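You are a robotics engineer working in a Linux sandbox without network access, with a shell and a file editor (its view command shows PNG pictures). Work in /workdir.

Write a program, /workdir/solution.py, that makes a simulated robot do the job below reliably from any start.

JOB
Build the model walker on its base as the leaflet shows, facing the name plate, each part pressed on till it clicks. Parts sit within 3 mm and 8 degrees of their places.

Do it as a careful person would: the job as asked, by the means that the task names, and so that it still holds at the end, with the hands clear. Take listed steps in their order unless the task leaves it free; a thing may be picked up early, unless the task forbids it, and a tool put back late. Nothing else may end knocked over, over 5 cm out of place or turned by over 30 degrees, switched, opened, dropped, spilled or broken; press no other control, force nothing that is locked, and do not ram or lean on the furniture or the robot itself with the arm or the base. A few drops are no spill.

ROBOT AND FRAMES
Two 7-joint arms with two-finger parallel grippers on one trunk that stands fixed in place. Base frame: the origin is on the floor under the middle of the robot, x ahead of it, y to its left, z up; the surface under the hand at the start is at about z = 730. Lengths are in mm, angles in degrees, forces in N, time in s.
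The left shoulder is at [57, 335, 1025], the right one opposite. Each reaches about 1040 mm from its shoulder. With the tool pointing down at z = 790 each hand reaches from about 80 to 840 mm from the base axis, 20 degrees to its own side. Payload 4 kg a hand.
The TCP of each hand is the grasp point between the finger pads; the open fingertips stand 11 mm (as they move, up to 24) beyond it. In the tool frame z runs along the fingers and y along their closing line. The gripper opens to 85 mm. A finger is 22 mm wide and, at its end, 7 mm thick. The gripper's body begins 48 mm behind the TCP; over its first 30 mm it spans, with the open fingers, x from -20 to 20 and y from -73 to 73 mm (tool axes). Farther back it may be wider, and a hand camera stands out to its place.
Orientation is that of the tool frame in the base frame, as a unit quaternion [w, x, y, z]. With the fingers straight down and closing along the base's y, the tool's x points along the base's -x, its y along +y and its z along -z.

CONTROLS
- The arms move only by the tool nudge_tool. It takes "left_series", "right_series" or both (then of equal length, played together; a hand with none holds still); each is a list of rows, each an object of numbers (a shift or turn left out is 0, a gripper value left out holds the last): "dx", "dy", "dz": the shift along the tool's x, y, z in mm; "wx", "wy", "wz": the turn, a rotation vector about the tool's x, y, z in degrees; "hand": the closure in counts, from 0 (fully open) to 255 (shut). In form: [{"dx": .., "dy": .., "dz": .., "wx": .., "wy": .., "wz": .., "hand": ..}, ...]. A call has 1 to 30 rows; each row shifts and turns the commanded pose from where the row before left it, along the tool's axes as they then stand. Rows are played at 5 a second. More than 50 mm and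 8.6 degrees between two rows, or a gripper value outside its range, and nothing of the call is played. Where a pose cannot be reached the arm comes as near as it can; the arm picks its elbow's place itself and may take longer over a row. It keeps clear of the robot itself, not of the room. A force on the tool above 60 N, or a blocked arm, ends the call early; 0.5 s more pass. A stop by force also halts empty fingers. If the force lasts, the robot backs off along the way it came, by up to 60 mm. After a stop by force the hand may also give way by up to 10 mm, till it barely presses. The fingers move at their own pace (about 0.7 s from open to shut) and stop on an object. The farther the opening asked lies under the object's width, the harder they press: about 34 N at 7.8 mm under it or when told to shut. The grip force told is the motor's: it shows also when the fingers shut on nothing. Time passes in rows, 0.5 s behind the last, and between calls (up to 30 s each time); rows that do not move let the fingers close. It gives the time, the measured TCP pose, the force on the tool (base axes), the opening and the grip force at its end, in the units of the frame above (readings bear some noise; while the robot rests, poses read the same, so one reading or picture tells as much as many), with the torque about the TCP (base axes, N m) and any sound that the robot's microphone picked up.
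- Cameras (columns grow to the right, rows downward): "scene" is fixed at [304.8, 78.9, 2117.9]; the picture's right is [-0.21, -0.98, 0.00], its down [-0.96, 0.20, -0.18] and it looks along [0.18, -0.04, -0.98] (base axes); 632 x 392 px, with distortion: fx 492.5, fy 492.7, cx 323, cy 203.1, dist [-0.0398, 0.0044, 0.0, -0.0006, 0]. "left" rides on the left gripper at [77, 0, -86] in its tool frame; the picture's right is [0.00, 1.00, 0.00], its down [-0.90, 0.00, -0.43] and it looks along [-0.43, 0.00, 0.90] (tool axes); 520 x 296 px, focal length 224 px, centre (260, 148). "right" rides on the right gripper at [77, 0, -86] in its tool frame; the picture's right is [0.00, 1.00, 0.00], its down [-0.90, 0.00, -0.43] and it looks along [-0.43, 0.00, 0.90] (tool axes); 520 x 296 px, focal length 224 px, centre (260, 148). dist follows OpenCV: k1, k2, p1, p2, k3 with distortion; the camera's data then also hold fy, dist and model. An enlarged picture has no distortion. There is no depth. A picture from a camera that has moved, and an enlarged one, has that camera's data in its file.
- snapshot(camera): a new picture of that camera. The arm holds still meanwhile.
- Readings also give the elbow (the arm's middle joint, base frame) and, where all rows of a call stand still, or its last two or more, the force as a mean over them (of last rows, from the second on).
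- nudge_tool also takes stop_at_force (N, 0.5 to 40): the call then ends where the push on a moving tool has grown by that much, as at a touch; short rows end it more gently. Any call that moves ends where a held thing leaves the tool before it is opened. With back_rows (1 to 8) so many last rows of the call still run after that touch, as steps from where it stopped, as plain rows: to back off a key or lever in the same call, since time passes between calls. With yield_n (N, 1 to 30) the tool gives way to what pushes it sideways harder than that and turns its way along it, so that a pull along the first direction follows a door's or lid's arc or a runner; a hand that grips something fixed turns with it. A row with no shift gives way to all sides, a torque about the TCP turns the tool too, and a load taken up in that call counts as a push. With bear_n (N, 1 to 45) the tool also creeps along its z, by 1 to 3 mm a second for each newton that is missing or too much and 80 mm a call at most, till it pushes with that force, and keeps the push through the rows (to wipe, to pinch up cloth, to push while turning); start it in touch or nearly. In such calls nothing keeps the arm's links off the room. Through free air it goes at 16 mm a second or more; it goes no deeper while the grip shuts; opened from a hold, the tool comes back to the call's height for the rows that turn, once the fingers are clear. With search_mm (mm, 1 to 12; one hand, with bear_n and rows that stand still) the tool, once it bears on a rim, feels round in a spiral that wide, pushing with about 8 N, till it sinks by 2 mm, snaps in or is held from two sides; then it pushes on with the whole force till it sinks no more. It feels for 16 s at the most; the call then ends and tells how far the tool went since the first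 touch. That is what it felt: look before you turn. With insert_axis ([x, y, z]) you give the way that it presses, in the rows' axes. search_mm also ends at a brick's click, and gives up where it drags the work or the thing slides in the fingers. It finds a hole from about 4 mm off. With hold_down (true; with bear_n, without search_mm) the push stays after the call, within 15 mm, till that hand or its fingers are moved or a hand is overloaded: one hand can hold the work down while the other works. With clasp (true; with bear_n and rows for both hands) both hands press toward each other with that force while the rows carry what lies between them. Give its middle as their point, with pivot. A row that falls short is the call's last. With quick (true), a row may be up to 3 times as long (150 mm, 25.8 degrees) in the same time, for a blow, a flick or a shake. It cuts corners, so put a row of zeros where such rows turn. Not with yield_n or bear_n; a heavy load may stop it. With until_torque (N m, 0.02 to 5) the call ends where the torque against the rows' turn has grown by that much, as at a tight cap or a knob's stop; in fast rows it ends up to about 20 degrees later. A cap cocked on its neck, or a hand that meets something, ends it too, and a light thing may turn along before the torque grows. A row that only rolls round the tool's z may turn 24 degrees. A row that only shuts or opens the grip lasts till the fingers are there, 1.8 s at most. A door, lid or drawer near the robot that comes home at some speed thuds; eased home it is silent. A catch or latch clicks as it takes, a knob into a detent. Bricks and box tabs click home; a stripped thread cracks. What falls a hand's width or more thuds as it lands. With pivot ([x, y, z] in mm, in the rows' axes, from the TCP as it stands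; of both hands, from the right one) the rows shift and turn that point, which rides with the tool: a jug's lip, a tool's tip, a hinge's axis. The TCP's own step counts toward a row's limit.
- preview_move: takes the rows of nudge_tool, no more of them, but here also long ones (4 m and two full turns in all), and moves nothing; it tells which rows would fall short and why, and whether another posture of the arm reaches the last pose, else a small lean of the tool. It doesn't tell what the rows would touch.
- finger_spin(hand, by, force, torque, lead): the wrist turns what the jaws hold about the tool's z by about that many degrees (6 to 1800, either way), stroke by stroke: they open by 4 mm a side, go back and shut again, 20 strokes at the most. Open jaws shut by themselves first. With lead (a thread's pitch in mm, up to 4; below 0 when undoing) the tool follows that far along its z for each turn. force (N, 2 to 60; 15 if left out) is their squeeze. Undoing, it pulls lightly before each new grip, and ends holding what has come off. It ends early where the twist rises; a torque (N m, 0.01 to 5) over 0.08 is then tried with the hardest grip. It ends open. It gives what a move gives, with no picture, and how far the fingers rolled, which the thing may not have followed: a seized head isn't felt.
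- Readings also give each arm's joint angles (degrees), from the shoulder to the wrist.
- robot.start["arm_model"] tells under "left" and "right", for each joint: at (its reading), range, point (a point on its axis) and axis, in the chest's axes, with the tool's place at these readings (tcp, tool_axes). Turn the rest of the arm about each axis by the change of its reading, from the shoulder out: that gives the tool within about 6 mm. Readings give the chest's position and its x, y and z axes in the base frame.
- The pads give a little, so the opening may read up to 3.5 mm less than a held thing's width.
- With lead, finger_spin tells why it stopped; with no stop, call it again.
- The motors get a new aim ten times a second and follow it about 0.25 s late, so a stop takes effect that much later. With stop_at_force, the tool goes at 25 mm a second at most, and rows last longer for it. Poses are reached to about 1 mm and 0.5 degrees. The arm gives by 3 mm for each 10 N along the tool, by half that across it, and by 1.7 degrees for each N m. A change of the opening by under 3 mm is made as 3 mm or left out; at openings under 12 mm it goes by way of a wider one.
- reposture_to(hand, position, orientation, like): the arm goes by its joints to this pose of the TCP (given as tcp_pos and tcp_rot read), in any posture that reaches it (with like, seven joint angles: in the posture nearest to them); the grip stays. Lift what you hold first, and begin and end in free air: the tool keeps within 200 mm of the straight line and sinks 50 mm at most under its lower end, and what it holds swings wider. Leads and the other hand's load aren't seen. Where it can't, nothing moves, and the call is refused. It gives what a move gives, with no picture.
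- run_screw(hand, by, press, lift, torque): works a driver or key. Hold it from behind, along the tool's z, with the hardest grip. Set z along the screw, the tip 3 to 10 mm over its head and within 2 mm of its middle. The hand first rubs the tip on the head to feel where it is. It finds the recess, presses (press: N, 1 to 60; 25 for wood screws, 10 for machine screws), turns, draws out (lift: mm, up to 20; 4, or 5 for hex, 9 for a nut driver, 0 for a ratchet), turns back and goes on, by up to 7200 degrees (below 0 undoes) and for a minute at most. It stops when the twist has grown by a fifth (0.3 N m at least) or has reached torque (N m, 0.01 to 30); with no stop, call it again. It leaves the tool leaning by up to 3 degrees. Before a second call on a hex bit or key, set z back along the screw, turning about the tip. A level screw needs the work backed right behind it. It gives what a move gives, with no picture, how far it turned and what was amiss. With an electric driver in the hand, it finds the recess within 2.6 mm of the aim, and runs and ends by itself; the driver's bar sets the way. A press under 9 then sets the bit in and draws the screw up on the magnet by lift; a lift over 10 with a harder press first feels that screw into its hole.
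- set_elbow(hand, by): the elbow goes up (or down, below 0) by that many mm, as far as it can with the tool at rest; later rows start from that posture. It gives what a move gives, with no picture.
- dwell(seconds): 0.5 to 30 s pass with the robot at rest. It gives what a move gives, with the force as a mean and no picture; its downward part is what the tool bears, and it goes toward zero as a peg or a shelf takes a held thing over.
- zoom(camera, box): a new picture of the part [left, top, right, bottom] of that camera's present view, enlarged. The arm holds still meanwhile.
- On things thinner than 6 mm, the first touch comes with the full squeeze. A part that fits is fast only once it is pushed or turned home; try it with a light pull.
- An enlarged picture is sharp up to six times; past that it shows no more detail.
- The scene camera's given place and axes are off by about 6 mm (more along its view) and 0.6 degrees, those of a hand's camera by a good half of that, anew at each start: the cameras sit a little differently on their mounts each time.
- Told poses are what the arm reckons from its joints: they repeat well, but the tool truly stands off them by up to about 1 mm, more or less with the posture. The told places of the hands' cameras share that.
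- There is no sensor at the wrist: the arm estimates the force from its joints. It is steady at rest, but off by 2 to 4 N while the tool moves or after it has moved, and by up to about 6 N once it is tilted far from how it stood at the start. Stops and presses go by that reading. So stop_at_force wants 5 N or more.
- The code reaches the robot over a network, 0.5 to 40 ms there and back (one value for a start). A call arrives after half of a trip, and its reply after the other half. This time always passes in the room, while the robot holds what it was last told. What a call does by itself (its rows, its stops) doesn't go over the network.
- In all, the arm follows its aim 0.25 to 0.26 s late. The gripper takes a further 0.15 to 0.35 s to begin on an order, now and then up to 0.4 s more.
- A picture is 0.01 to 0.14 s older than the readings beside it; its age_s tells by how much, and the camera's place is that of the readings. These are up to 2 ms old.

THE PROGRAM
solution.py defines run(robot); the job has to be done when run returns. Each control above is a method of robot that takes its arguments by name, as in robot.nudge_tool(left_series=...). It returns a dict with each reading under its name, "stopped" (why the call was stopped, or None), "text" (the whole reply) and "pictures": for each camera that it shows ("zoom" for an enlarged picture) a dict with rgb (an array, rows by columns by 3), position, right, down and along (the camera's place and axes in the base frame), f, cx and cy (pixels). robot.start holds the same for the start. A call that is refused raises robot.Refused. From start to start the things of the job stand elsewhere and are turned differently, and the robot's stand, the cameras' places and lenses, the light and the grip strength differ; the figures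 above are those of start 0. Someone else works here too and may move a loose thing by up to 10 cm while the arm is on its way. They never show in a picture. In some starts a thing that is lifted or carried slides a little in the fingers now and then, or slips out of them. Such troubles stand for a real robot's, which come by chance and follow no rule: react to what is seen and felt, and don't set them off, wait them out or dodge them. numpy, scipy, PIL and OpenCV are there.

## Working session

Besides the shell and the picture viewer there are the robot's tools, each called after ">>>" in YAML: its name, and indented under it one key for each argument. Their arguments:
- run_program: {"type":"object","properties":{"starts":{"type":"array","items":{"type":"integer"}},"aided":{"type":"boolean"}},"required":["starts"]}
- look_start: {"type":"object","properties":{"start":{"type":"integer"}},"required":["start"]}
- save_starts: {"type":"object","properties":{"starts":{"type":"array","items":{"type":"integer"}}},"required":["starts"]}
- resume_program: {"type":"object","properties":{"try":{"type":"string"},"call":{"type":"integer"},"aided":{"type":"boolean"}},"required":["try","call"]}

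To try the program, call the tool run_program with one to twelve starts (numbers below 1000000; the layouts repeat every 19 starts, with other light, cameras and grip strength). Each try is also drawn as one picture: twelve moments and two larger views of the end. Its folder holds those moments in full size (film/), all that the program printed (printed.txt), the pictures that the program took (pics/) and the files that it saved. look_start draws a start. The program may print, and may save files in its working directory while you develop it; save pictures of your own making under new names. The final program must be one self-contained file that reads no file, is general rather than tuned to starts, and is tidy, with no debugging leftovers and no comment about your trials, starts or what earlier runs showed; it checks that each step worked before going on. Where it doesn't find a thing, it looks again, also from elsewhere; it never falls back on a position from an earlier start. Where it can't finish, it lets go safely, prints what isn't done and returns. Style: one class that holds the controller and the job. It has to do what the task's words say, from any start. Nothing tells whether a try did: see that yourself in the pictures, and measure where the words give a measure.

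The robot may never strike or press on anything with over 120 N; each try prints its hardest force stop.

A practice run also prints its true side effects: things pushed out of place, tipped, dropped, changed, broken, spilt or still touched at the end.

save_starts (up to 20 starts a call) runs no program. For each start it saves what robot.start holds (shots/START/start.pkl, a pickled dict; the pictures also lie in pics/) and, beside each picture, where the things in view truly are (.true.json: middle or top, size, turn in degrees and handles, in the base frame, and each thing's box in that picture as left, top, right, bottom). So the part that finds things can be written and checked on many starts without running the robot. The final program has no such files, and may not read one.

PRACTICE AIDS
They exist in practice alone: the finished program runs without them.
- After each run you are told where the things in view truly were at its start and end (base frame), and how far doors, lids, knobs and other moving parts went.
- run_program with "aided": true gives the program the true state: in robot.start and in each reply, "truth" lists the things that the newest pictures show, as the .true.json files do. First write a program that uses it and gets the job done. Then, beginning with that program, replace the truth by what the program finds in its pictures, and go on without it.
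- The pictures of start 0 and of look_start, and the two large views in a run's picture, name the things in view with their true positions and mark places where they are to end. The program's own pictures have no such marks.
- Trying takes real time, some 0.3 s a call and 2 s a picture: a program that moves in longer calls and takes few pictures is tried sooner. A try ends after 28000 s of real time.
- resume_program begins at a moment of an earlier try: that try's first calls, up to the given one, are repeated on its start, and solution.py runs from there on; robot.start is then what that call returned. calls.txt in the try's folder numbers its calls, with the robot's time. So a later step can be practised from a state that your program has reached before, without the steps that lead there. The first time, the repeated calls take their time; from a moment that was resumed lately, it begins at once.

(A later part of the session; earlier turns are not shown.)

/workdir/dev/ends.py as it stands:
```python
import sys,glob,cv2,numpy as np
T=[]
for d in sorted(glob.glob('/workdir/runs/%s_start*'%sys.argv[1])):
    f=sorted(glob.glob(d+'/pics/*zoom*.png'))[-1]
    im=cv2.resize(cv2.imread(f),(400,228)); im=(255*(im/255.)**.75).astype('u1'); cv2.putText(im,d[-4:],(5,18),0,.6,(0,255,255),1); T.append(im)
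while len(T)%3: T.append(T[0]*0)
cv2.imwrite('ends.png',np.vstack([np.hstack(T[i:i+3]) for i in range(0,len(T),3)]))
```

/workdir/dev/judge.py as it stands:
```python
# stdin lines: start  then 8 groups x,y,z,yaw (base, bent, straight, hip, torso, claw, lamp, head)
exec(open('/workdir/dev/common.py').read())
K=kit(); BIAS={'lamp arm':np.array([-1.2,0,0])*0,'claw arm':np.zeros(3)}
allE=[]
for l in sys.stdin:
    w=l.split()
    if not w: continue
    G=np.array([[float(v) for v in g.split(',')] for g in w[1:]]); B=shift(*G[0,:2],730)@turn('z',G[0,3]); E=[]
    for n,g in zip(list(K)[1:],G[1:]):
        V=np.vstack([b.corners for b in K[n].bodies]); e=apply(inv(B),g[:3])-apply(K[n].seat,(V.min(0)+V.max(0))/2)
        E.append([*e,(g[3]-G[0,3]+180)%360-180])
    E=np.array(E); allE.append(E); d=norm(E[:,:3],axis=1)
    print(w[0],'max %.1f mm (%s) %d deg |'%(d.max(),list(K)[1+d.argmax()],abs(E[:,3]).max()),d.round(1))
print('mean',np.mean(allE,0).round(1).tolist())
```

View /workdir/dev/ends.png

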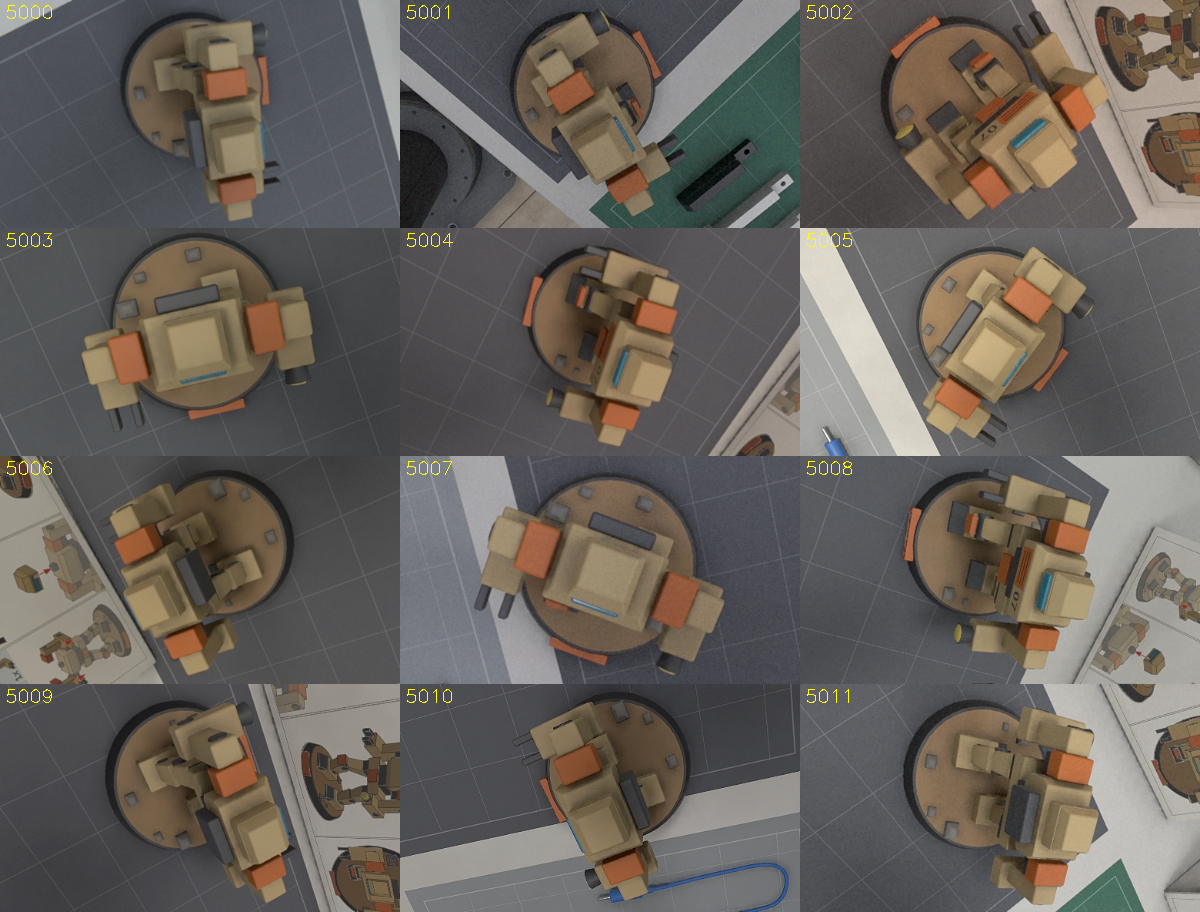

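>>> run_program:
  starts: [5012,5013,5014,5015,5016,5017,5018,5019,5020,5021,5022,5023]

```text
start 5012: the program ran to its end; ended at 738 s after 611 calls; force stops 0; side effects: none; picture: runs/050_start5012/film.png
truly, at the start (base frame, mm): model base middle [725.0, 62.0, 741.0], turned -41.0 degrees; bent model leg middle [574.0, 39.0, 740.0], turned 145.0 degrees; straight model leg middle [530.0, 177.0, 740.0], turned -154.0 degrees; model hip block middle [461.0, 298.0, 742.0], turned 64.0 degrees; model torso middle [683.0, -161.0, 755.0], turned -124.0 degrees; claw arm middle [774.0, -120.0, 745.0], turned -115.0 degrees; lamp arm middle [425.0, 138.0, 742.0], turned 173.0 degrees; model head middle [678.0, 201.0, 740.0], turned -96.0 degrees; black piano key middle [528.0, -246.0, 744.0], turned -93.0 degrees; blue patch lead middle [504.0, 386.0, 733.0]; blue plug middle [596.0, 365.0, 736.0], turned -90.0 degrees; blue plug middle [596.0, 407.0, 736.0], turned -90.0 degrees; a piano key middle [509.0, -298.0, 738.0], turned -92.0 degrees; yellow plug middle [596.0, 457.0, 736.0], turned -90.0 degrees; yellow patch lead middle [504.0, 478.0, 733.0]; d piano key middle [509.0, -350.0, 738.0], turned -89.0 degrees
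truly, at the end (base frame, mm): model base middle [726.0, 63.0, 741.0], turned -42.0 degrees; bent model leg middle [702.0, 68.0, 784.0], turned -42.0 degrees; straight model leg middle [749.0, 57.0, 783.0], turned -42.0 degrees; model hip block middle [725.0, 62.0, 827.0], turned -42.0 degrees; model torso middle [728.0, 66.0, 855.0], turned -42.0 degrees; claw arm middle [686.0, 81.0, 843.0], turned -41.0 degrees; lamp arm middle [750.0, 27.0, 843.0], turned -42.0 degrees; model head middle [726.0, 63.0, 883.0], turned -43.0 degrees; f piano key middle [509.0, -454.0, 738.0], turned -92.0 degrees; low c piano key middle [509.0, -506.0, 738.0], turned -87.0 degrees; yellow patch lead middle [504.0, 478.0, 733.0]; high c piano key middle [509.0, -402.0, 738.0], turned -87.0 degrees; blue patch lead middle [504.0, 386.0, 733.0]; white patch lead middle [504.0, 571.0, 733.0]; d piano key middle [509.0, -350.0, 738.0], turned -89.0 degrees; yellow plug middle [596.0, 457.0, 736.0], turned -90.0 degrees
 184.9 s  the bent leg is pressed home
 261.2 s  the straight leg is pressed home
 285.9 s  truing up the straight leg
 321.5 s  truing up the straight leg
 376.1 s  trouble: the hip slipped out of the fingers
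 377.2 s  looking for the hip
 406.6 s  trouble: the hip slipped out of the fingers
 407.8 s  looking for the hip
 455.0 s  the hip is pressed home
 500.1 s  the torso is pressed home
 586.4 s  the claw arm is pressed home
 663.4 s  the lamp arm is pressed home
 712.5 s  the head is pressed home
 737.8 s  the walker is built

start 5013: the program ran to its end; ended at 690 s after 579 calls; force stops 0; side effects: none; picture: runs/050_start5013/film.png
truly, at the start (base frame, mm): model base middle [599.0, -14.0, 741.0], turned -170.0 degrees; bent model leg middle [472.0, -76.0, 740.0], turned 48.0 degrees; straight model leg middle [613.0, 211.0, 740.0], turned -89.0 degrees; model hip block middle [606.0, -216.0, 742.0], turned 68.0 degrees; model torso middle [453.0, -189.0, 755.0], turned -87.0 degrees; claw arm middle [759.0, 51.0, 745.0], turned -30.0 degrees; lamp arm middle [751.0, -99.0, 742.0], turned 151.0 degrees; model head middle [403.0, 43.0, 740.0], turned -121.0 degrees; black piano key middle [478.0, -346.0, 744.0], turned -93.0 degrees; black piano key middle [638.0, -331.0, 744.0], turned -93.0 degrees; blue plug middle [546.0, 265.0, 736.0], turned -90.0 degrees; black piano key middle [628.0, -373.0, 744.0], turned -86.0 degrees; a piano key middle [459.0, -398.0, 738.0], turned -92.0 degrees; blue patch lead middle [454.0, 286.0, 733.0]; blue plug middle [546.0, 307.0, 736.0], turned -90.0 degrees; black piano key middle [638.0, -419.0, 744.0], turned -88.0 degrees
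truly, at the end (base frame, mm): model base middle [599.0, -14.0, 741.0], turned -170.0 degrees; bent model leg middle [618.0, 2.0, 783.0], turned -169.0 degrees; straight model leg middle [581.0, -28.0, 783.0], turned -171.0 degrees; model hip block middle [599.0, -13.0, 826.0], turned -170.0 degrees; model torso middle [600.0, -17.0, 855.0], turned -168.0 degrees; claw arm middle [638.0, 8.0, 843.0], turned -169.0 degrees; lamp arm middle [556.0, -11.0, 843.0], turned -167.0 degrees; model head middle [600.0, -13.0, 882.0], turned -170.0 degrees; d piano key middle [459.0, -450.0, 738.0], turned -89.0 degrees; high c piano key middle [459.0, -502.0, 738.0], turned -87.0 degrees; white patch lead middle [454.0, 471.0, 733.0]; a piano key middle [459.0, -398.0, 738.0], turned -92.0 degrees; f piano key middle [459.0, -554.0, 738.0], turned -92.0 degrees; yellow patch lead middle [454.0, 378.0, 733.0]; white plug middle [546.0, 491.0, 736.0], turned -90.0 degrees; black piano key middle [478.0, -346.0, 744.0], turned -93.0 degrees
 170.5 s  the bent leg is pressed home
 252.2 s  the straight leg is pressed home
 270.0 s  looking for the hip
 353.8 s  the hip is pressed home
 393.8 s  the torso is pressed home
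 490.2 s  the claw arm is pressed home
 558.6 s  the lamp arm is pressed home
 600.7 s  the head is pressed home
 639.4 s  truing up the head
 689.7 s  the walker is built

start 5014: the program ran to its end; ended at 670 s after 571 calls; force stops 0; side effects: none; picture: runs/050_start5014/film.png
truly, at the start (base frame, mm): model base middle [662.0, -65.0, 741.0], turned -82.0 degrees; bent model leg middle [663.0, 162.0, 740.0], turned -5.0 degrees; straight model leg middle [651.0, 69.0, 740.0], turned 112.0 degrees; model hip block middle [795.0, 1.0, 742.0], turned 39.0 degrees; model torso middle [678.0, -213.0, 755.0], turned -81.0 degrees; claw arm middle [485.0, -20.0, 745.0], turned 90.0 degrees; lamp arm middle [477.0, 169.0, 742.0], turned -23.0 degrees; model head middle [763.0, 93.0, 740.0], turned 54.0 degrees; blue patch lead middle [504.0, 286.0, 733.0]; black piano key middle [528.0, -346.0, 744.0], turned -93.0 degrees; blue plug middle [596.0, 265.0, 736.0], turned -90.0 degrees; blue plug middle [596.0, 307.0, 736.0], turned -90.0 degrees; a piano key middle [509.0, -398.0, 738.0], turned -92.0 degrees; yellow patch lead middle [504.0, 378.0, 733.0]; yellow plug middle [596.0, 357.0, 736.0], turned -90.0 degrees; d piano key middle [509.0, -450.0, 738.0], turned -89.0 degrees
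truly, at the end (base frame, mm): model base middle [667.0, -62.0, 741.0], turned -85.0 degrees; bent model leg middle [652.0, -43.0, 783.0], turned -85.0 degrees; straight model leg middle [679.0, -82.0, 784.0], turned -85.0 degrees; model hip block middle [665.0, -62.0, 827.0], turned -86.0 degrees; model torso middle [669.0, -62.0, 855.0], turned -85.0 degrees; claw arm middle [648.0, -22.0, 843.0], turned -83.0 degrees; lamp arm middle [659.0, -105.0, 843.0], turned -86.0 degrees; model head middle [666.0, -62.0, 883.0], turned -85.0 degrees; d piano key middle [509.0, -450.0, 738.0], turned -89.0 degrees; high c piano key middle [509.0, -502.0, 738.0], turned -87.0 degrees; white patch lead middle [504.0, 471.0, 733.0]; a piano key middle [509.0, -398.0, 738.0], turned -92.0 degrees; f piano key middle [509.0, -554.0, 738.0], turned -92.0 degrees; yellow patch lead middle [504.0, 378.0, 733.0]; black piano key middle [528.0, -346.0, 744.0], turned -93.0 degrees; low c piano key middle [509.0, -606.0, 738.0], turned -87.0 degrees
 187.8 s  trouble: the bent leg slipped out of the fingers
 189.0 s  looking for the bent leg
 238.5 s  the bent leg is pressed home
 274.4 s  looking for the straight leg
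 371.2 s  the straight leg is pressed home
 437.5 s  the hip is pressed home
 481.2 s  the torso is pressed home
 547.8 s  the claw arm is pressed home
 593.4 s  the lamp arm is pressed home
 643.6 s  the head is pressed home
 669.7 s  the walker is built

start 5015: the program ran to its end; ended at 653 s after 552 calls; force stops 0; side effects: none; picture: runs/050_start5015/film.png
truly, at the start (base frame, mm): model base middle [684.0, 6.0, 741.0], turned 17.0 degrees; bent model leg middle [638.0, -190.0, 740.0], turned -92.0 degrees; straight model leg middle [552.0, -72.0, 740.0], turned 125.0 degrees; model hip block middle [536.0, -246.0, 742.0], turned -132.0 degrees; model torso middle [726.0, -225.0, 755.0], turned 125.0 degrees; claw arm middle [816.0, -101.0, 745.0], turned 6.0 degrees; lamp arm middle [478.0, 70.0, 742.0], turned -74.0 degrees; model head middle [573.0, 99.0, 740.0], turned 110.0 degrees; blue plug middle [596.0, 265.0, 736.0], turned -90.0 degrees; black piano key middle [528.0, -346.0, 744.0], turned -93.0 degrees; blue patch lead middle [504.0, 286.0, 733.0]; blue plug middle [596.0, 307.0, 736.0], turned -90.0 degrees; a piano key middle [509.0, -398.0, 738.0], turned -92.0 degrees; black piano key middle [688.0, -331.0, 744.0], turned -93.0 degrees; yellow plug middle [596.0, 357.0, 736.0], turned -90.0 degrees; black piano key middle [678.0, -373.0, 744.0], turned -86.0 degrees
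truly, at the end (base frame, mm): model base middle [685.0, 5.0, 741.0], turned 15.0 degrees; bent model leg middle [668.0, -13.0, 784.0], turned 14.0 degrees; straight model leg middle [703.0, 21.0, 784.0], turned 16.0 degrees; model hip block middle [686.0, 4.0, 827.0], turned 16.0 degrees; model torso middle [684.0, 8.0, 856.0], turned 16.0 degrees; claw arm middle [649.0, -19.0, 843.0], turned 16.0 degrees; lamp arm middle [729.0, 6.0, 844.0], turned 16.0 degrees; model head middle [685.0, 5.0, 883.0], turned 15.0 degrees; d piano key middle [509.0, -450.0, 738.0], turned -89.0 degrees; high c piano key middle [509.0, -502.0, 738.0], turned -87.0 degrees; white patch lead middle [504.0, 471.0, 733.0]; a piano key middle [509.0, -398.0, 738.0], turned -92.0 degrees; f piano key middle [509.0, -554.0, 738.0], turned -92.0 degrees; yellow patch lead middle [504.0, 378.0, 733.0]; black piano key middle [528.0, -346.0, 744.0], turned -93.0 degrees; low c piano key middle [509.0, -606.0, 738.0], turned -87.0 degrees
 184.1 s  the bent leg is pressed home
 253.6 s  the straight leg is pressed home
 302.0 s  the hip is pressed home
 343.7 s  the torso is pressed home
 434.7 s  the claw arm is pressed home
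 509.4 s  the lamp arm is pressed home
 528.8 s  looking for the head
 615.5 s  the head is pressed home
 653.2 s  the walker is built

start 5016: the program ran to its end; ended at 568 s after 522 calls; force stops 0; side effects: none; picture: runs/050_start5016/film.png
truly, at the start (base frame, mm): model base middle [583.0, 145.0, 741.0], turned 100.0 degrees; bent model leg middle [713.0, 110.0, 740.0], turned -125.0 degrees; straight model leg middle [730.0, -121.0, 740.0], turned -177.0 degrees; model hip block middle [814.0, -10.0, 742.0], turned -47.0 degrees; model torso middle [592.0, 3.0, 755.0], turned -148.0 degrees; claw arm middle [560.0, -95.0, 745.0], turned 132.0 degrees; lamp arm middle [438.0, 152.0, 742.0], turned 147.0 degrees; model head middle [681.0, -15.0, 740.0], turned 159.0 degrees; black piano key middle [527.0, -296.0, 744.0], turned -93.0 degrees; blue patch lead middle [504.0, 336.0, 733.0]; blue plug middle [596.0, 315.0, 736.0], turned -90.0 degrees; a piano key middle [509.0, -348.0, 738.0], turned -92.0 degrees; blue plug middle [596.0, 357.0, 736.0], turned -90.0 degrees; black piano key middle [687.0, -281.0, 744.0], turned -93.0 degrees; d piano key middle [509.0, -400.0, 738.0], turned -89.0 degrees; black piano key middle [677.0, -323.0, 744.0], turned -86.0 degrees
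truly, at the end (base frame, mm): model base middle [584.0, 144.0, 741.0], turned 100.0 degrees; bent model leg middle [600.0, 126.0, 784.0], turned 101.0 degrees; straight model leg middle [570.0, 163.0, 783.0], turned 99.0 degrees; model hip block middle [585.0, 144.0, 827.0], turned 100.0 degrees; model torso middle [581.0, 144.0, 856.0], turned 100.0 degrees; claw arm middle [605.0, 106.0, 843.0], turned 101.0 degrees; lamp arm middle [587.0, 187.0, 843.0], turned 101.0 degrees; model head middle [584.0, 144.0, 883.0], turned 100.0 degrees; f piano key middle [509.0, -504.0, 738.0], turned -92.0 degrees; high c piano key middle [509.0, -452.0, 738.0], turned -87.0 degrees; d piano key middle [509.0, -400.0, 738.0], turned -89.0 degrees; yellow patch lead middle [504.0, 428.0, 733.0]; white patch lead middle [505.0, 521.0, 733.0]; low c piano key middle [509.0, -556.0, 738.0], turned -87.0 degrees; a piano key middle [509.0, -348.0, 738.0], turned -92.0 degrees; blue patch lead middle [504.0, 336.0, 733.0]
 148.8 s  the bent leg is pressed home
 213.9 s  the straight leg is pressed home
 299.0 s  the hip is pressed home
 350.5 s  the torso is pressed home
 419.9 s  the claw arm is pressed home
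 497.0 s  the lamp arm is pressed home
 543.0 s  the head is pressed home
 568.2 s  the walker is built

start 5017: the program ran to its end; ended at 550 s after 491 calls; force stops 0; side effects: none; picture: runs/050_start5017/film.png
truly, at the start (base frame, mm): model base middle [625.0, -17.0, 741.0], turned 69.0 degrees; bent model leg middle [748.0, 64.0, 740.0], turned 92.0 degrees; straight model leg middle [430.0, -87.0, 740.0], turned -144.0 degrees; model hip block middle [702.0, 162.0, 742.0], turned 150.0 degrees; model torso middle [579.0, -224.0, 755.0], turned 16.0 degrees; claw arm middle [474.0, -220.0, 745.0], turned 110.0 degrees; lamp arm middle [522.0, 182.0, 742.0], turned 103.0 degrees; model head middle [597.0, 174.0, 740.0], turned -168.0 degrees; blue plug middle [546.0, 265.0, 736.0], turned -90.0 degrees; blue patch lead middle [454.0, 286.0, 733.0]; black piano key middle [478.0, -346.0, 744.0], turned -93.0 degrees; blue plug middle [546.0, 307.0, 736.0], turned -90.0 degrees; yellow plug middle [546.0, 357.0, 736.0], turned -90.0 degrees; black piano key middle [638.0, -331.0, 744.0], turned -93.0 degrees; a piano key middle [459.0, -398.0, 738.0], turned -92.0 degrees; yellow patch lead middle [454.0, 378.0, 733.0]
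truly, at the end (base frame, mm): model base middle [626.0, -17.0, 741.0], turned 69.0 degrees; bent model leg middle [630.0, -41.0, 784.0], turned 69.0 degrees; straight model leg middle [624.0, 6.0, 784.0], turned 68.0 degrees; model hip block middle [626.0, -18.0, 827.0], turned 68.0 degrees; model torso middle [622.0, -16.0, 856.0], turned 68.0 degrees; claw arm middle [623.0, -61.0, 843.0], turned 68.0 degrees; lamp arm middle [651.0, 17.0, 843.0], turned 69.0 degrees; model head middle [625.0, -17.0, 883.0], turned 68.0 degrees; d piano key middle [459.0, -450.0, 738.0], turned -89.0 degrees; high c piano key middle [459.0, -502.0, 738.0], turned -87.0 degrees; white patch lead middle [454.0, 471.0, 733.0]; a piano key middle [459.0, -398.0, 738.0], turned -92.0 degrees; f piano key middle [459.0, -554.0, 738.0], turned -92.0 degrees; yellow patch lead middle [454.0, 378.0, 733.0]; black piano key middle [478.0, -346.0, 744.0], turned -93.0 degrees; white plug middle [546.0, 491.0, 736.0], turned -90.0 degrees
 190.6 s  the bent leg is pressed home
 230.7 s  the straight leg is pressed home
 274.5 s  the hip is pressed home
 318.6 s  the torso is pressed home
 396.4 s  the claw arm is pressed home
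 444.7 s  the lamp arm is pressed home
 504.4 s  the head is pressed home
 550.0 s  the walker is built

start 5018: the program ran to its end; ended at 531 s after 475 calls; force stops 0; side effects: none; picture: runs/050_start5018/film.png
truly, at the start (base frame, mm): model base middle [691.0, 71.0, 741.0], turned 92.0 degrees; bent model leg middle [433.0, -26.0, 740.0], turned 173.0 degrees; straight model leg middle [685.0, 200.0, 740.0], turned 152.0 degrees; model hip block middle [731.0, 311.0, 742.0], turned 115.0 degrees; model torso middle [554.0, 145.0, 755.0], turned 52.0 degrees; claw arm middle [500.0, 276.0, 745.0], turned 76.0 degrees; lamp arm middle [516.0, 62.0, 742.0], turned -3.0 degrees; model head middle [421.0, 54.0, 740.0], turned 45.0 degrees; blue plug middle [546.0, 365.0, 736.0], turned -90.0 degrees; blue plug middle [546.0, 407.0, 736.0], turned -90.0 degrees; blue patch lead middle [454.0, 386.0, 733.0]; yellow plug middle [546.0, 457.0, 736.0], turned -90.0 degrees; yellow plug middle [546.0, 499.0, 736.0], turned -90.0 degrees; yellow patch lead middle [454.0, 478.0, 733.0]; black piano key middle [478.0, -246.0, 744.0], turned -93.0 degrees; white plug middle [546.0, 549.0, 736.0], turned -90.0 degrees
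truly, at the end (base frame, mm): model base middle [690.0, 70.0, 741.0], turned 91.0 degrees; bent model leg middle [703.0, 49.0, 784.0], turned 92.0 degrees; straight model leg middle [679.0, 91.0, 784.0], turned 91.0 degrees; model hip block middle [691.0, 70.0, 827.0], turned 91.0 degrees; model torso middle [686.0, 69.0, 856.0], turned 92.0 degrees; claw arm middle [705.0, 28.0, 843.0], turned 93.0 degrees; lamp arm middle [699.0, 112.0, 843.0], turned 93.0 degrees; model head middle [690.0, 69.0, 883.0], turned 92.0 degrees; f piano key middle [459.0, -454.0, 738.0], turned -92.0 degrees; low c piano key middle [459.0, -506.0, 738.0], turned -87.0 degrees; yellow patch lead middle [454.0, 478.0, 733.0]; high c piano key middle [459.0, -402.0, 738.0], turned -87.0 degrees; blue patch lead middle [454.0, 386.0, 733.0]; white patch lead middle [454.0, 571.0, 733.0]; yellow plug middle [546.0, 457.0, 736.0], turned -90.0 degrees; d piano key middle [459.0, -350.0, 738.0], turned -89.0 degrees
 171.8 s  the bent leg is pressed home
 216.1 s  the straight leg is pressed home
 268.7 s  the hip is pressed home
 310.4 s  the torso is pressed home
 407.9 s  the claw arm is pressed home
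 448.4 s  the lamp arm is pressed home
 488.9 s  the head is pressed home
 530.7 s  the walker is built

start 5019: the program ran to its end; ended at 571 s after 501 calls; force stops 0; side effects: none; picture: runs/050_start5019/film.png
truly, at the start (base frame, mm): model base middle [606.0, 84.0, 741.0], turned 73.0 degrees; bent model leg middle [653.0, -193.0, 740.0], turned 75.0 degrees; straight model leg middle [749.0, 110.0, 740.0], turned -125.0 degrees; model hip block middle [406.0, -38.0, 742.0], turned 148.0 degrees; model torso middle [518.0, -73.0, 755.0], turned -15.0 degrees; claw arm middle [623.0, -82.0, 745.0], turned 168.0 degrees; lamp arm middle [727.0, -26.0, 742.0], turned -95.0 degrees; model head middle [433.0, -191.0, 740.0], turned 35.0 degrees; blue plug middle [546.0, 265.0, 736.0], turned -90.0 degrees; blue patch lead middle [454.0, 286.0, 733.0]; blue plug middle [546.0, 307.0, 736.0], turned -90.0 degrees; yellow plug middle [546.0, 357.0, 736.0], turned -90.0 degrees; yellow patch lead middle [454.0, 378.0, 733.0]; yellow plug middle [546.0, 399.0, 736.0], turned -90.0 degrees; black piano key middle [477.0, -346.0, 744.0], turned -93.0 degrees; black piano key middle [637.0, -331.0, 744.0], turned -93.0 degrees
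truly, at the end (base frame, mm): model base middle [606.0, 83.0, 741.0], turned 73.0 degrees; bent model leg middle [612.0, 59.0, 784.0], turned 72.0 degrees; straight model leg middle [602.0, 106.0, 784.0], turned 72.0 degrees; model hip block middle [607.0, 82.0, 827.0], turned 72.0 degrees; model torso middle [602.0, 84.0, 856.0], turned 73.0 degrees; claw arm middle [606.0, 38.0, 843.0], turned 71.0 degrees; lamp arm middle [629.0, 118.0, 843.0], turned 70.0 degrees; model head middle [606.0, 83.0, 883.0], turned 72.0 degrees; d piano key middle [459.0, -450.0, 738.0], turned -89.0 degrees; high c piano key middle [459.0, -502.0, 738.0], turned -87.0 degrees; a piano key middle [459.0, -398.0, 738.0], turned -92.0 degrees; f piano key middle [459.0, -554.0, 738.0], turned -92.0 degrees; black piano key middle [477.0, -346.0, 744.0], turned -93.0 degrees; low c piano key middle [459.0, -606.0, 738.0], turned -87.0 degrees; black piano key middle [637.0, -419.0, 744.0], turned -88.0 degrees; patch synth middle [681.0, 470.0, 780.0], turned -90.0 degrees
 176.3 s  the bent leg is pressed home
 245.1 s  the straight leg is pressed home
 293.0 s  the hip is pressed home
 335.7 s  the torso is pressed home
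 413.9 s  the claw arm is pressed home
 492.7 s  the lamp arm is pressed home
 535.1 s  the head is pressed home
 571.3 s  the walker is built

start 5020: the program ran to its end; ended at 534 s after 483 calls; force stops 0; side effects: none; picture: runs/050_start5020/film.png
truly, at the start (base frame, mm): model base middle [446.0, -52.0, 741.0], turned 76.0 degrees; bent model leg middle [488.0, 139.0, 740.0], turned -23.0 degrees; straight model leg middle [695.0, 150.0, 740.0], turned -139.0 degrees; model hip block middle [588.0, -121.0, 742.0], turned 106.0 degrees; model torso middle [664.0, -35.0, 755.0], turned 103.0 degrees; claw arm middle [710.0, 58.0, 745.0], turned 167.0 degrees; lamp arm middle [510.0, 319.0, 742.0], turned -172.0 degrees; model head middle [609.0, 121.0, 740.0], turned 142.0 degrees; black piano key middle [478.0, -196.0, 744.0], turned -93.0 degrees; black piano key middle [638.0, -181.0, 744.0], turned -93.0 degrees; black piano key middle [628.0, -223.0, 744.0], turned -86.0 degrees; a piano key middle [459.0, -248.0, 738.0], turned -92.0 degrees; black piano key middle [638.0, -269.0, 744.0], turned -88.0 degrees; d piano key middle [459.0, -300.0, 738.0], turned -89.0 degrees; high c piano key middle [459.0, -352.0, 738.0], turned -87.0 degrees; blue patch lead middle [454.0, 436.0, 733.0]
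truly, at the end (base frame, mm): model base middle [446.0, -52.0, 741.0], turned 76.0 degrees; bent model leg middle [453.0, -75.0, 784.0], turned 75.0 degrees; straight model leg middle [441.0, -29.0, 784.0], turned 75.0 degrees; model hip block middle [447.0, -52.0, 827.0], turned 76.0 degrees; model torso middle [443.0, -51.0, 856.0], turned 76.0 degrees; claw arm middle [449.0, -96.0, 843.0], turned 75.0 degrees; lamp arm middle [467.0, -14.0, 843.0], turned 76.0 degrees; model head middle [446.0, -52.0, 883.0], turned 76.0 degrees; low c piano key middle [459.0, -456.0, 738.0], turned -87.0 degrees; blue patch lead middle [454.0, 436.0, 733.0]; f piano key middle [459.0, -404.0, 738.0], turned -92.0 degrees; yellow patch lead middle [454.0, 528.0, 733.0]; high c piano key middle [459.0, -352.0, 738.0], turned -87.0 degrees; blue plug middle [546.0, 457.0, 736.0], turned -90.0 degrees; yellow plug middle [546.0, 507.0, 736.0], turned -90.0 degrees; blue plug middle [546.0, 415.0, 736.0], turned -90.0 degrees
 163.0 s  the bent leg is pressed home
 223.0 s  the straight leg is pressed home
 285.5 s  the hip is pressed home
 334.4 s  the torso is pressed home
 402.2 s  the claw arm is pressed home
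 444.7 s  the lamp arm is pressed home
 495.4 s  the head is pressed home
 533.7 s  the walker is built

start 5021: the program ran to its end; ended at 569 s after 501 calls; force stops 0; side effects: none; picture: runs/050_start5021/film.png
truly, at the start (base frame, mm): model base middle [674.0, -19.0, 741.0], turned -175.0 degrees; bent model leg middle [640.0, -158.0, 740.0], turned -15.0 degrees; straight model leg middle [618.0, 145.0, 740.0], turned 99.0 degrees; model hip block middle [530.0, -46.0, 742.0], turned -132.0 degrees; model torso middle [500.0, -138.0, 755.0], turned 36.0 degrees; claw arm middle [529.0, 69.0, 745.0], turned -121.0 degrees; lamp arm middle [432.0, 36.0, 742.0], turned 149.0 degrees; model head middle [509.0, 178.0, 740.0], turned -21.0 degrees; black piano key middle [478.0, -346.0, 744.0], turned -93.0 degrees; blue plug middle [546.0, 265.0, 736.0], turned -90.0 degrees; blue patch lead middle [454.0, 286.0, 733.0]; blue plug middle [546.0, 307.0, 736.0], turned -90.0 degrees; black piano key middle [638.0, -331.0, 744.0], turned -93.0 degrees; a piano key middle [459.0, -398.0, 738.0], turned -92.0 degrees; black piano key middle [628.0, -373.0, 744.0], turned -86.0 degrees; yellow plug middle [546.0, 357.0, 736.0], turned -90.0 degrees
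truly, at the end (base frame, mm): model base middle [676.0, -19.0, 741.0], turned -175.0 degrees; bent model leg middle [695.0, -5.0, 784.0], turned -176.0 degrees; straight model leg middle [655.0, -31.0, 784.0], turned -176.0 degrees; model hip block middle [675.0, -17.0, 827.0], turned -176.0 degrees; model torso middle [676.0, -22.0, 856.0], turned -174.0 degrees; claw arm middle [716.0, -1.0, 843.0], turned -174.0 degrees; lamp arm middle [633.0, -11.0, 843.0], turned -176.0 degrees; model head middle [675.0, -18.0, 883.0], turned -176.0 degrees; d piano key middle [459.0, -450.0, 738.0], turned -89.0 degrees; high c piano key middle [459.0, -502.0, 738.0], turned -87.0 degrees; white patch lead middle [454.0, 471.0, 733.0]; a piano key middle [459.0, -398.0, 738.0], turned -92.0 degrees; f piano key middle [459.0, -554.0, 738.0], turned -92.0 degrees; yellow patch lead middle [454.0, 378.0, 733.0]; black piano key middle [478.0, -346.0, 744.0], turned -93.0 degrees; white plug middle [546.0, 491.0, 736.0], turned -90.0 degrees
 176.4 s  the bent leg is pressed home
 256.0 s  the straight leg is pressed home
 281.4 s  looking for the hip
 333.8 s  the hip is pressed home
 376.4 s  the torso is pressed home
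 450.2 s  the claw arm is pressed home
 490.0 s  the lamp arm is pressed home
 531.5 s  the head is pressed home
 569.1 s  the walker is built

start 5022: the program ran to its end; ended at 608 s after 545 calls; force stops 0; side effects: none; picture: runs/050_start5022/film.png
truly, at the start (base frame, mm): model base middle [610.0, 111.0, 741.0], turned -99.0 degrees; bent model leg middle [457.0, 46.0, 740.0], turned -28.0 degrees; straight model leg middle [728.0, 117.0, 740.0], turned -103.0 degrees; model hip block middle [488.0, 159.0, 742.0], turned 124.0 degrees; model torso middle [640.0, -111.0, 755.0], turned -179.0 degrees; claw arm middle [487.0, 248.0, 745.0], turned -109.0 degrees; lamp arm middle [615.0, 279.0, 742.0], turned -130.0 degrees; model head middle [739.0, 295.0, 740.0], turned -67.0 degrees; black piano key middle [477.0, -246.0, 744.0], turned -93.0 degrees; black piano key middle [637.0, -231.0, 744.0], turned -93.0 degrees; blue patch lead middle [454.0, 386.0, 733.0]; blue plug middle [546.0, 365.0, 736.0], turned -90.0 degrees; black piano key middle [627.0, -273.0, 744.0], turned -86.0 degrees; blue plug middle [546.0, 407.0, 736.0], turned -90.0 degrees; a piano key middle [459.0, -298.0, 738.0], turned -92.0 degrees; yellow plug middle [546.0, 457.0, 736.0], turned -90.0 degrees
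truly, at the end (base frame, mm): model base middle [612.0, 111.0, 741.0], turned -99.0 degrees; bent model leg middle [603.0, 133.0, 784.0], turned -99.0 degrees; straight model leg middle [619.0, 88.0, 784.0], turned -100.0 degrees; model hip block middle [610.0, 111.0, 827.0], turned -100.0 degrees; model torso middle [614.0, 110.0, 856.0], turned -98.0 degrees; claw arm middle [604.0, 154.0, 843.0], turned -99.0 degrees; lamp arm middle [594.0, 71.0, 843.0], turned -99.0 degrees; model head middle [611.0, 111.0, 883.0], turned -100.0 degrees; f piano key middle [459.0, -454.0, 738.0], turned -92.0 degrees; low c piano key middle [459.0, -506.0, 738.0], turned -87.0 degrees; high c piano key middle [459.0, -402.0, 738.0], turned -87.0 degrees; blue patch lead middle [454.0, 386.0, 733.0]; d piano key middle [459.0, -350.0, 738.0], turned -89.0 degrees; blue plug middle [546.0, 365.0, 736.0], turned -90.0 degrees; a piano key middle [459.0, -298.0, 738.0], turned -92.0 degrees; keybed frame middle [639.0, -480.0, 747.0], turned -90.0 degrees
 153.7 s  the bent leg is pressed home
 226.9 s  the straight leg is pressed home
 304.5 s  the hip is pressed home
 347.9 s  the torso is pressed home
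 425.1 s  the claw arm is pressed home
 498.4 s  the lamp arm is pressed home
 576.3 s  the head is pressed home
 607.6 s  the walker is built

start 5023: the program ran to its end; ended at 624 s after 547 calls; force stops 0; side effects: none; picture: runs/050_start5023/film.png
truly, at the start (base frame, mm): model base middle [578.0, 2.0, 741.0], turned -77.0 degrees; bent model leg middle [567.0, -161.0, 740.0], turned 6.0 degrees; straight model leg middle [715.0, 136.0, 740.0], turned -65.0 degrees; model hip block middle [623.0, 220.0, 742.0], turned -156.0 degrees; model torso middle [702.0, -141.0, 755.0], turned -60.0 degrees; claw arm middle [432.0, -1.0, 745.0], turned 61.0 degrees; lamp arm middle [432.0, 153.0, 742.0], turned 63.0 degrees; model head middle [431.0, -84.0, 740.0], turned 75.0 degrees; blue patch lead middle [454.0, 286.0, 733.0]; blue plug middle [546.0, 265.0, 736.0], turned -90.0 degrees; blue plug middle [546.0, 307.0, 736.0], turned -90.0 degrees; yellow plug middle [546.0, 357.0, 736.0], turned -90.0 degrees; yellow patch lead middle [454.0, 378.0, 733.0]; yellow plug middle [546.0, 399.0, 736.0], turned -90.0 degrees; white plug middle [546.0, 449.0, 736.0], turned -90.0 degrees; white patch lead middle [455.0, 471.0, 733.0]
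truly, at the end (base frame, mm): model base middle [579.0, 4.0, 741.0], turned -78.0 degrees; bent model leg middle [562.0, 22.0, 784.0], turned -77.0 degrees; straight model leg middle [593.0, -15.0, 783.0], turned -78.0 degrees; model hip block middle [577.0, 4.0, 826.0], turned -78.0 degrees; model torso middle [581.0, 5.0, 855.0], turned -78.0 degrees; claw arm middle [556.0, 41.0, 843.0], turned -76.0 degrees; lamp arm middle [576.0, -39.0, 843.0], turned -78.0 degrees; model head middle [578.0, 4.0, 882.0], turned -78.0 degrees; d piano key middle [459.0, -450.0, 738.0], turned -89.0 degrees; high c piano key middle [459.0, -502.0, 738.0], turned -87.0 degrees; white patch lead middle [455.0, 471.0, 733.0]; a piano key middle [459.0, -398.0, 738.0], turned -92.0 degrees; f piano key middle [459.0, -554.0, 738.0], turned -92.0 degrees; yellow patch lead middle [454.0, 378.0, 733.0]; black piano key middle [477.0, -346.0, 744.0], turned -93.0 degrees; white plug middle [546.0, 491.0, 736.0], turned -90.0 degrees
 192.4 s  the bent leg is pressed home
 278.8 s  the straight leg is pressed home
 357.3 s  the hip is pressed home
 406.6 s  the torso is pressed home
 503.2 s  the claw arm is pressed home
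 547.5 s  the lamp arm is pressed home
 588.2 s  the head is pressed home
 624.3 s  the walker is built
```

```bash
cd /workdir/dev; OMP_NUM_THREADS=1 python3 judge.py <<'EOF'
5012 726,63,741,-42 702,68,784,-42 749,57,783,-42 725,62,827,-42 728,66,855,-42 686,81,843,-41 750,27,843,-42 726,63,883,-43
5013 599,-14,741,-170 618,2,783,-169 581,-28,783,-171 599,-13,826,-170 600,-17,855,-168 638,8,843,-169 556,-11,843,-167 600,-13,882,-170
5014 667,-62,741,-85 652,-43,783,-85 679,-82,784,-85 665,-62,827,-86 669,-62,855,-85 648,-22,843,-83 659,-105,843,-86 666,-62,883,-85
5015 685,5,741,15 668,-13,784,14 703,21,784,16 686,4,827,16 684,8,856,16 649,-19,843,16 729,6,844,16 685,5,883,15
5016 584,144,741,100 600,126,784,101 570,163,783,99 585,144,827,100 581,144,856,100 605,106,843,101 587,187,843,101 584,144,883,100
5017 626,-17,741,69 630,-41,784,69 624,6,784,68 626,-18,827,68 622,-16,856,68 623,-61,843,68 651,17,843,69 625,-17,883,68
5018 690,70,741,91 703,49,784,92 679,91,784,91 691,70,827,91 686,69,856,92 705,28,843,93 699,112,843,93 690,69,883,92
5019 606,83,741,73 612,59,784,72 602,106,784,72 607,82,827,72 602,84,856,73 606,38,843,71 629,118,843,70 606,83,883,72
5020 446,-52,741,76 453,-75,784,75 441,-29,784,75 447,-52,827,76 443,-51,856,76 449,-96,843,75 467,-14,843,76 446,-52,883,76
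5021 676,-19,741,-175 695,-5,784,-176 655,-31,784,-176 675,-17,827,-176 676,-22,856,-174 716,-1,843,-174 633,-11,843,-176 675,-18,883,-176
5022 612,111,741,-99 603,133,784,-99 619,88,784,-100 610,111,827,-100 614,110,856,-98 604,154,843,-99 594,71,843,-99 611,111,883,-100
5023 579,4,741,-78 562,22,784,-77 593,-15,783,-78 577,4,826,-78 581,5,855,-78 556,41,843,-76 576,-39,843,-78 578,4,882,-78
EOF
python3 ends.py 050; cmp ../solution.py ../runs/050_start5023/solution.py && cmp ../solution.py solution_049.py && echo same; grep -hE 'trouble|looking|not done' ../runs/049_*/printed.txt ../runs/050_*/printed.txt | cut -c10- | sort | uniq -c; grep -nE '^(import|from|class) ' ../solution.py; ls ..
```

```text
5012 max 1.5 mm (torso) 1 deg | [0.8 0.9 0.6 1.5 1.3 1.4 1.1]
5013 max 1.7 mm (lamp arm) 3 deg | [0.9 1.1 1.  1.1 0.4 1.7 1.3]
5014 max 1.0 mm (bent leg) 2 deg | [1.  0.4 0.6 0.6 1.  0.4 0.5]
5015 max 2.2 mm (lamp arm) 1 deg | [0.4 0.9 1.  1.1 1.3 2.2 1.1]
5016 max 1.7 mm (lamp arm) 1 deg | [0.7 0.7 1.  1.  1.1 1.7 1.1]
5017 max 2.0 mm (head) 1 deg | [0.7 0.5 1.8 2.  1.7 1.6 2. ]
5018 max 2.4 mm (lamp arm) 2 deg | [0.6 0.6 1.  2.1 0.5 2.4 1.5]
5019 max 1.9 mm (torso) 3 deg | [0.5 0.6 1.  1.9 1.8 1.9 1.1]
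5020 max 1.1 mm (head) 1 deg | [0.8 0.5 1.  1.1 1.1 0.9 1.1]
5021 max 1.2 mm (bent leg) 1 deg | [1.2 1.1 1.  0.9 0.7 0.4 1. ]
5022 max 1.0 mm (bent leg) 1 deg | [1.  0.8 0.6 0.9 0.8 0.7 0.5]
5023 max 1.1 mm (claw arm) 2 deg | [0.4 0.9 0.7 0.7 1.1 0.6 0.5]
mean [[0.2, 0.3, 0.2, 0.0], [0.2, 0.2, 0.1, -0.5], [-0.0, 0.5, 0.3, -0.3], [-0.1, 0.9, 0.2, 0.4], [0.3, 0.5, 0.2, 0.6], [-0.3, 1.0, 0.2, 0.2], [-0.1, 0.7, 0.3, -0.3]]
same
      1  looking for the bent leg
      1  looking for the claw arm
      1  looking for the head
      5  looking for the hip
      2  looking for the straight leg
      1  looking for the torso
      1  trouble: the bent leg slipped out of the fingers
      2  trouble: the hip slipped out of the fingers
      1  trouble: the straight leg cannot be made out between the fingers
      1  trouble: the straight leg slipped out of the fingers
7:from types import SimpleNamespace as Record
9:import cv2
10:import numpy as np
11:from numpy.linalg import inv, norm
12:from scipy.spatial import ConvexHull, KDTree
13:from scipy.spatial.transform import Rotation
789:class WalkerBuilder:
dev
pics
runs
shots
solution.py
start0
```

View /workdir/dev/ends.png

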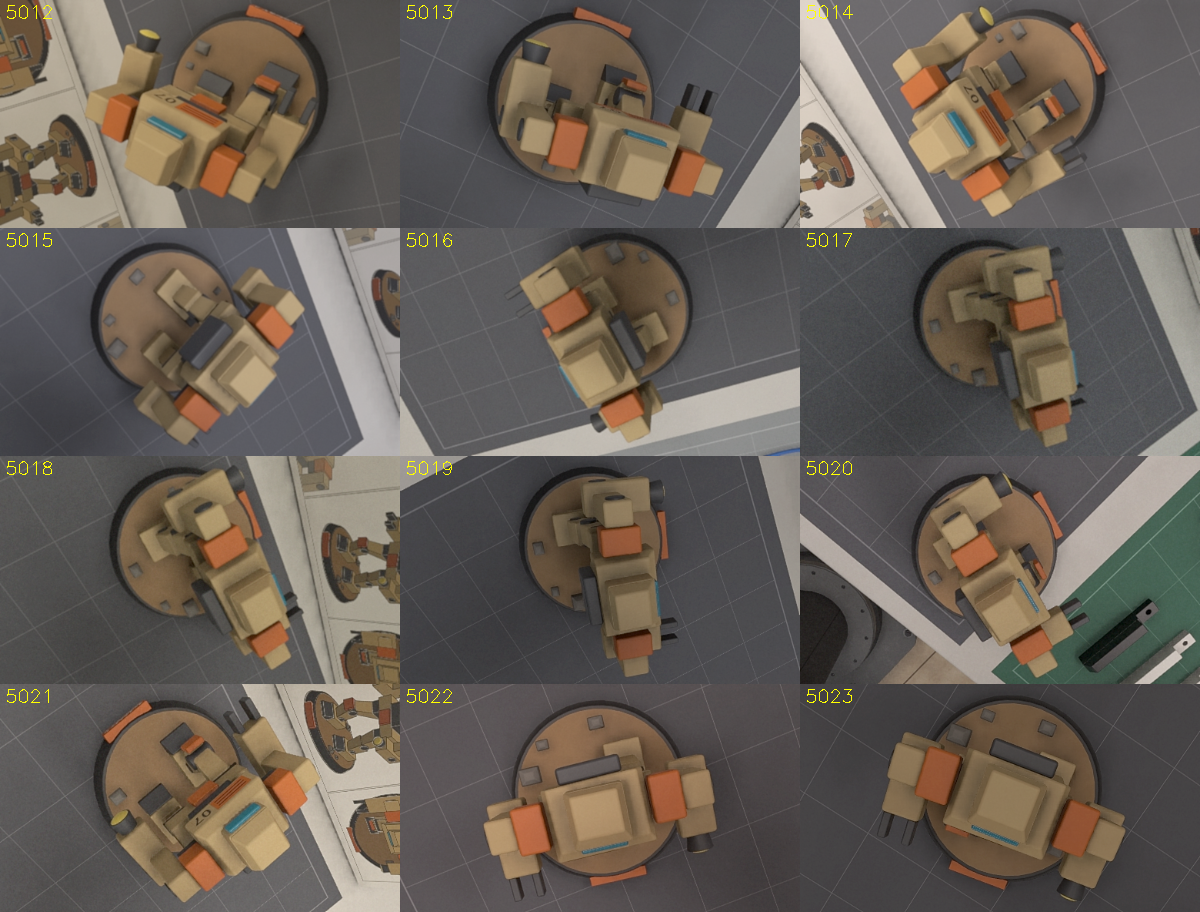

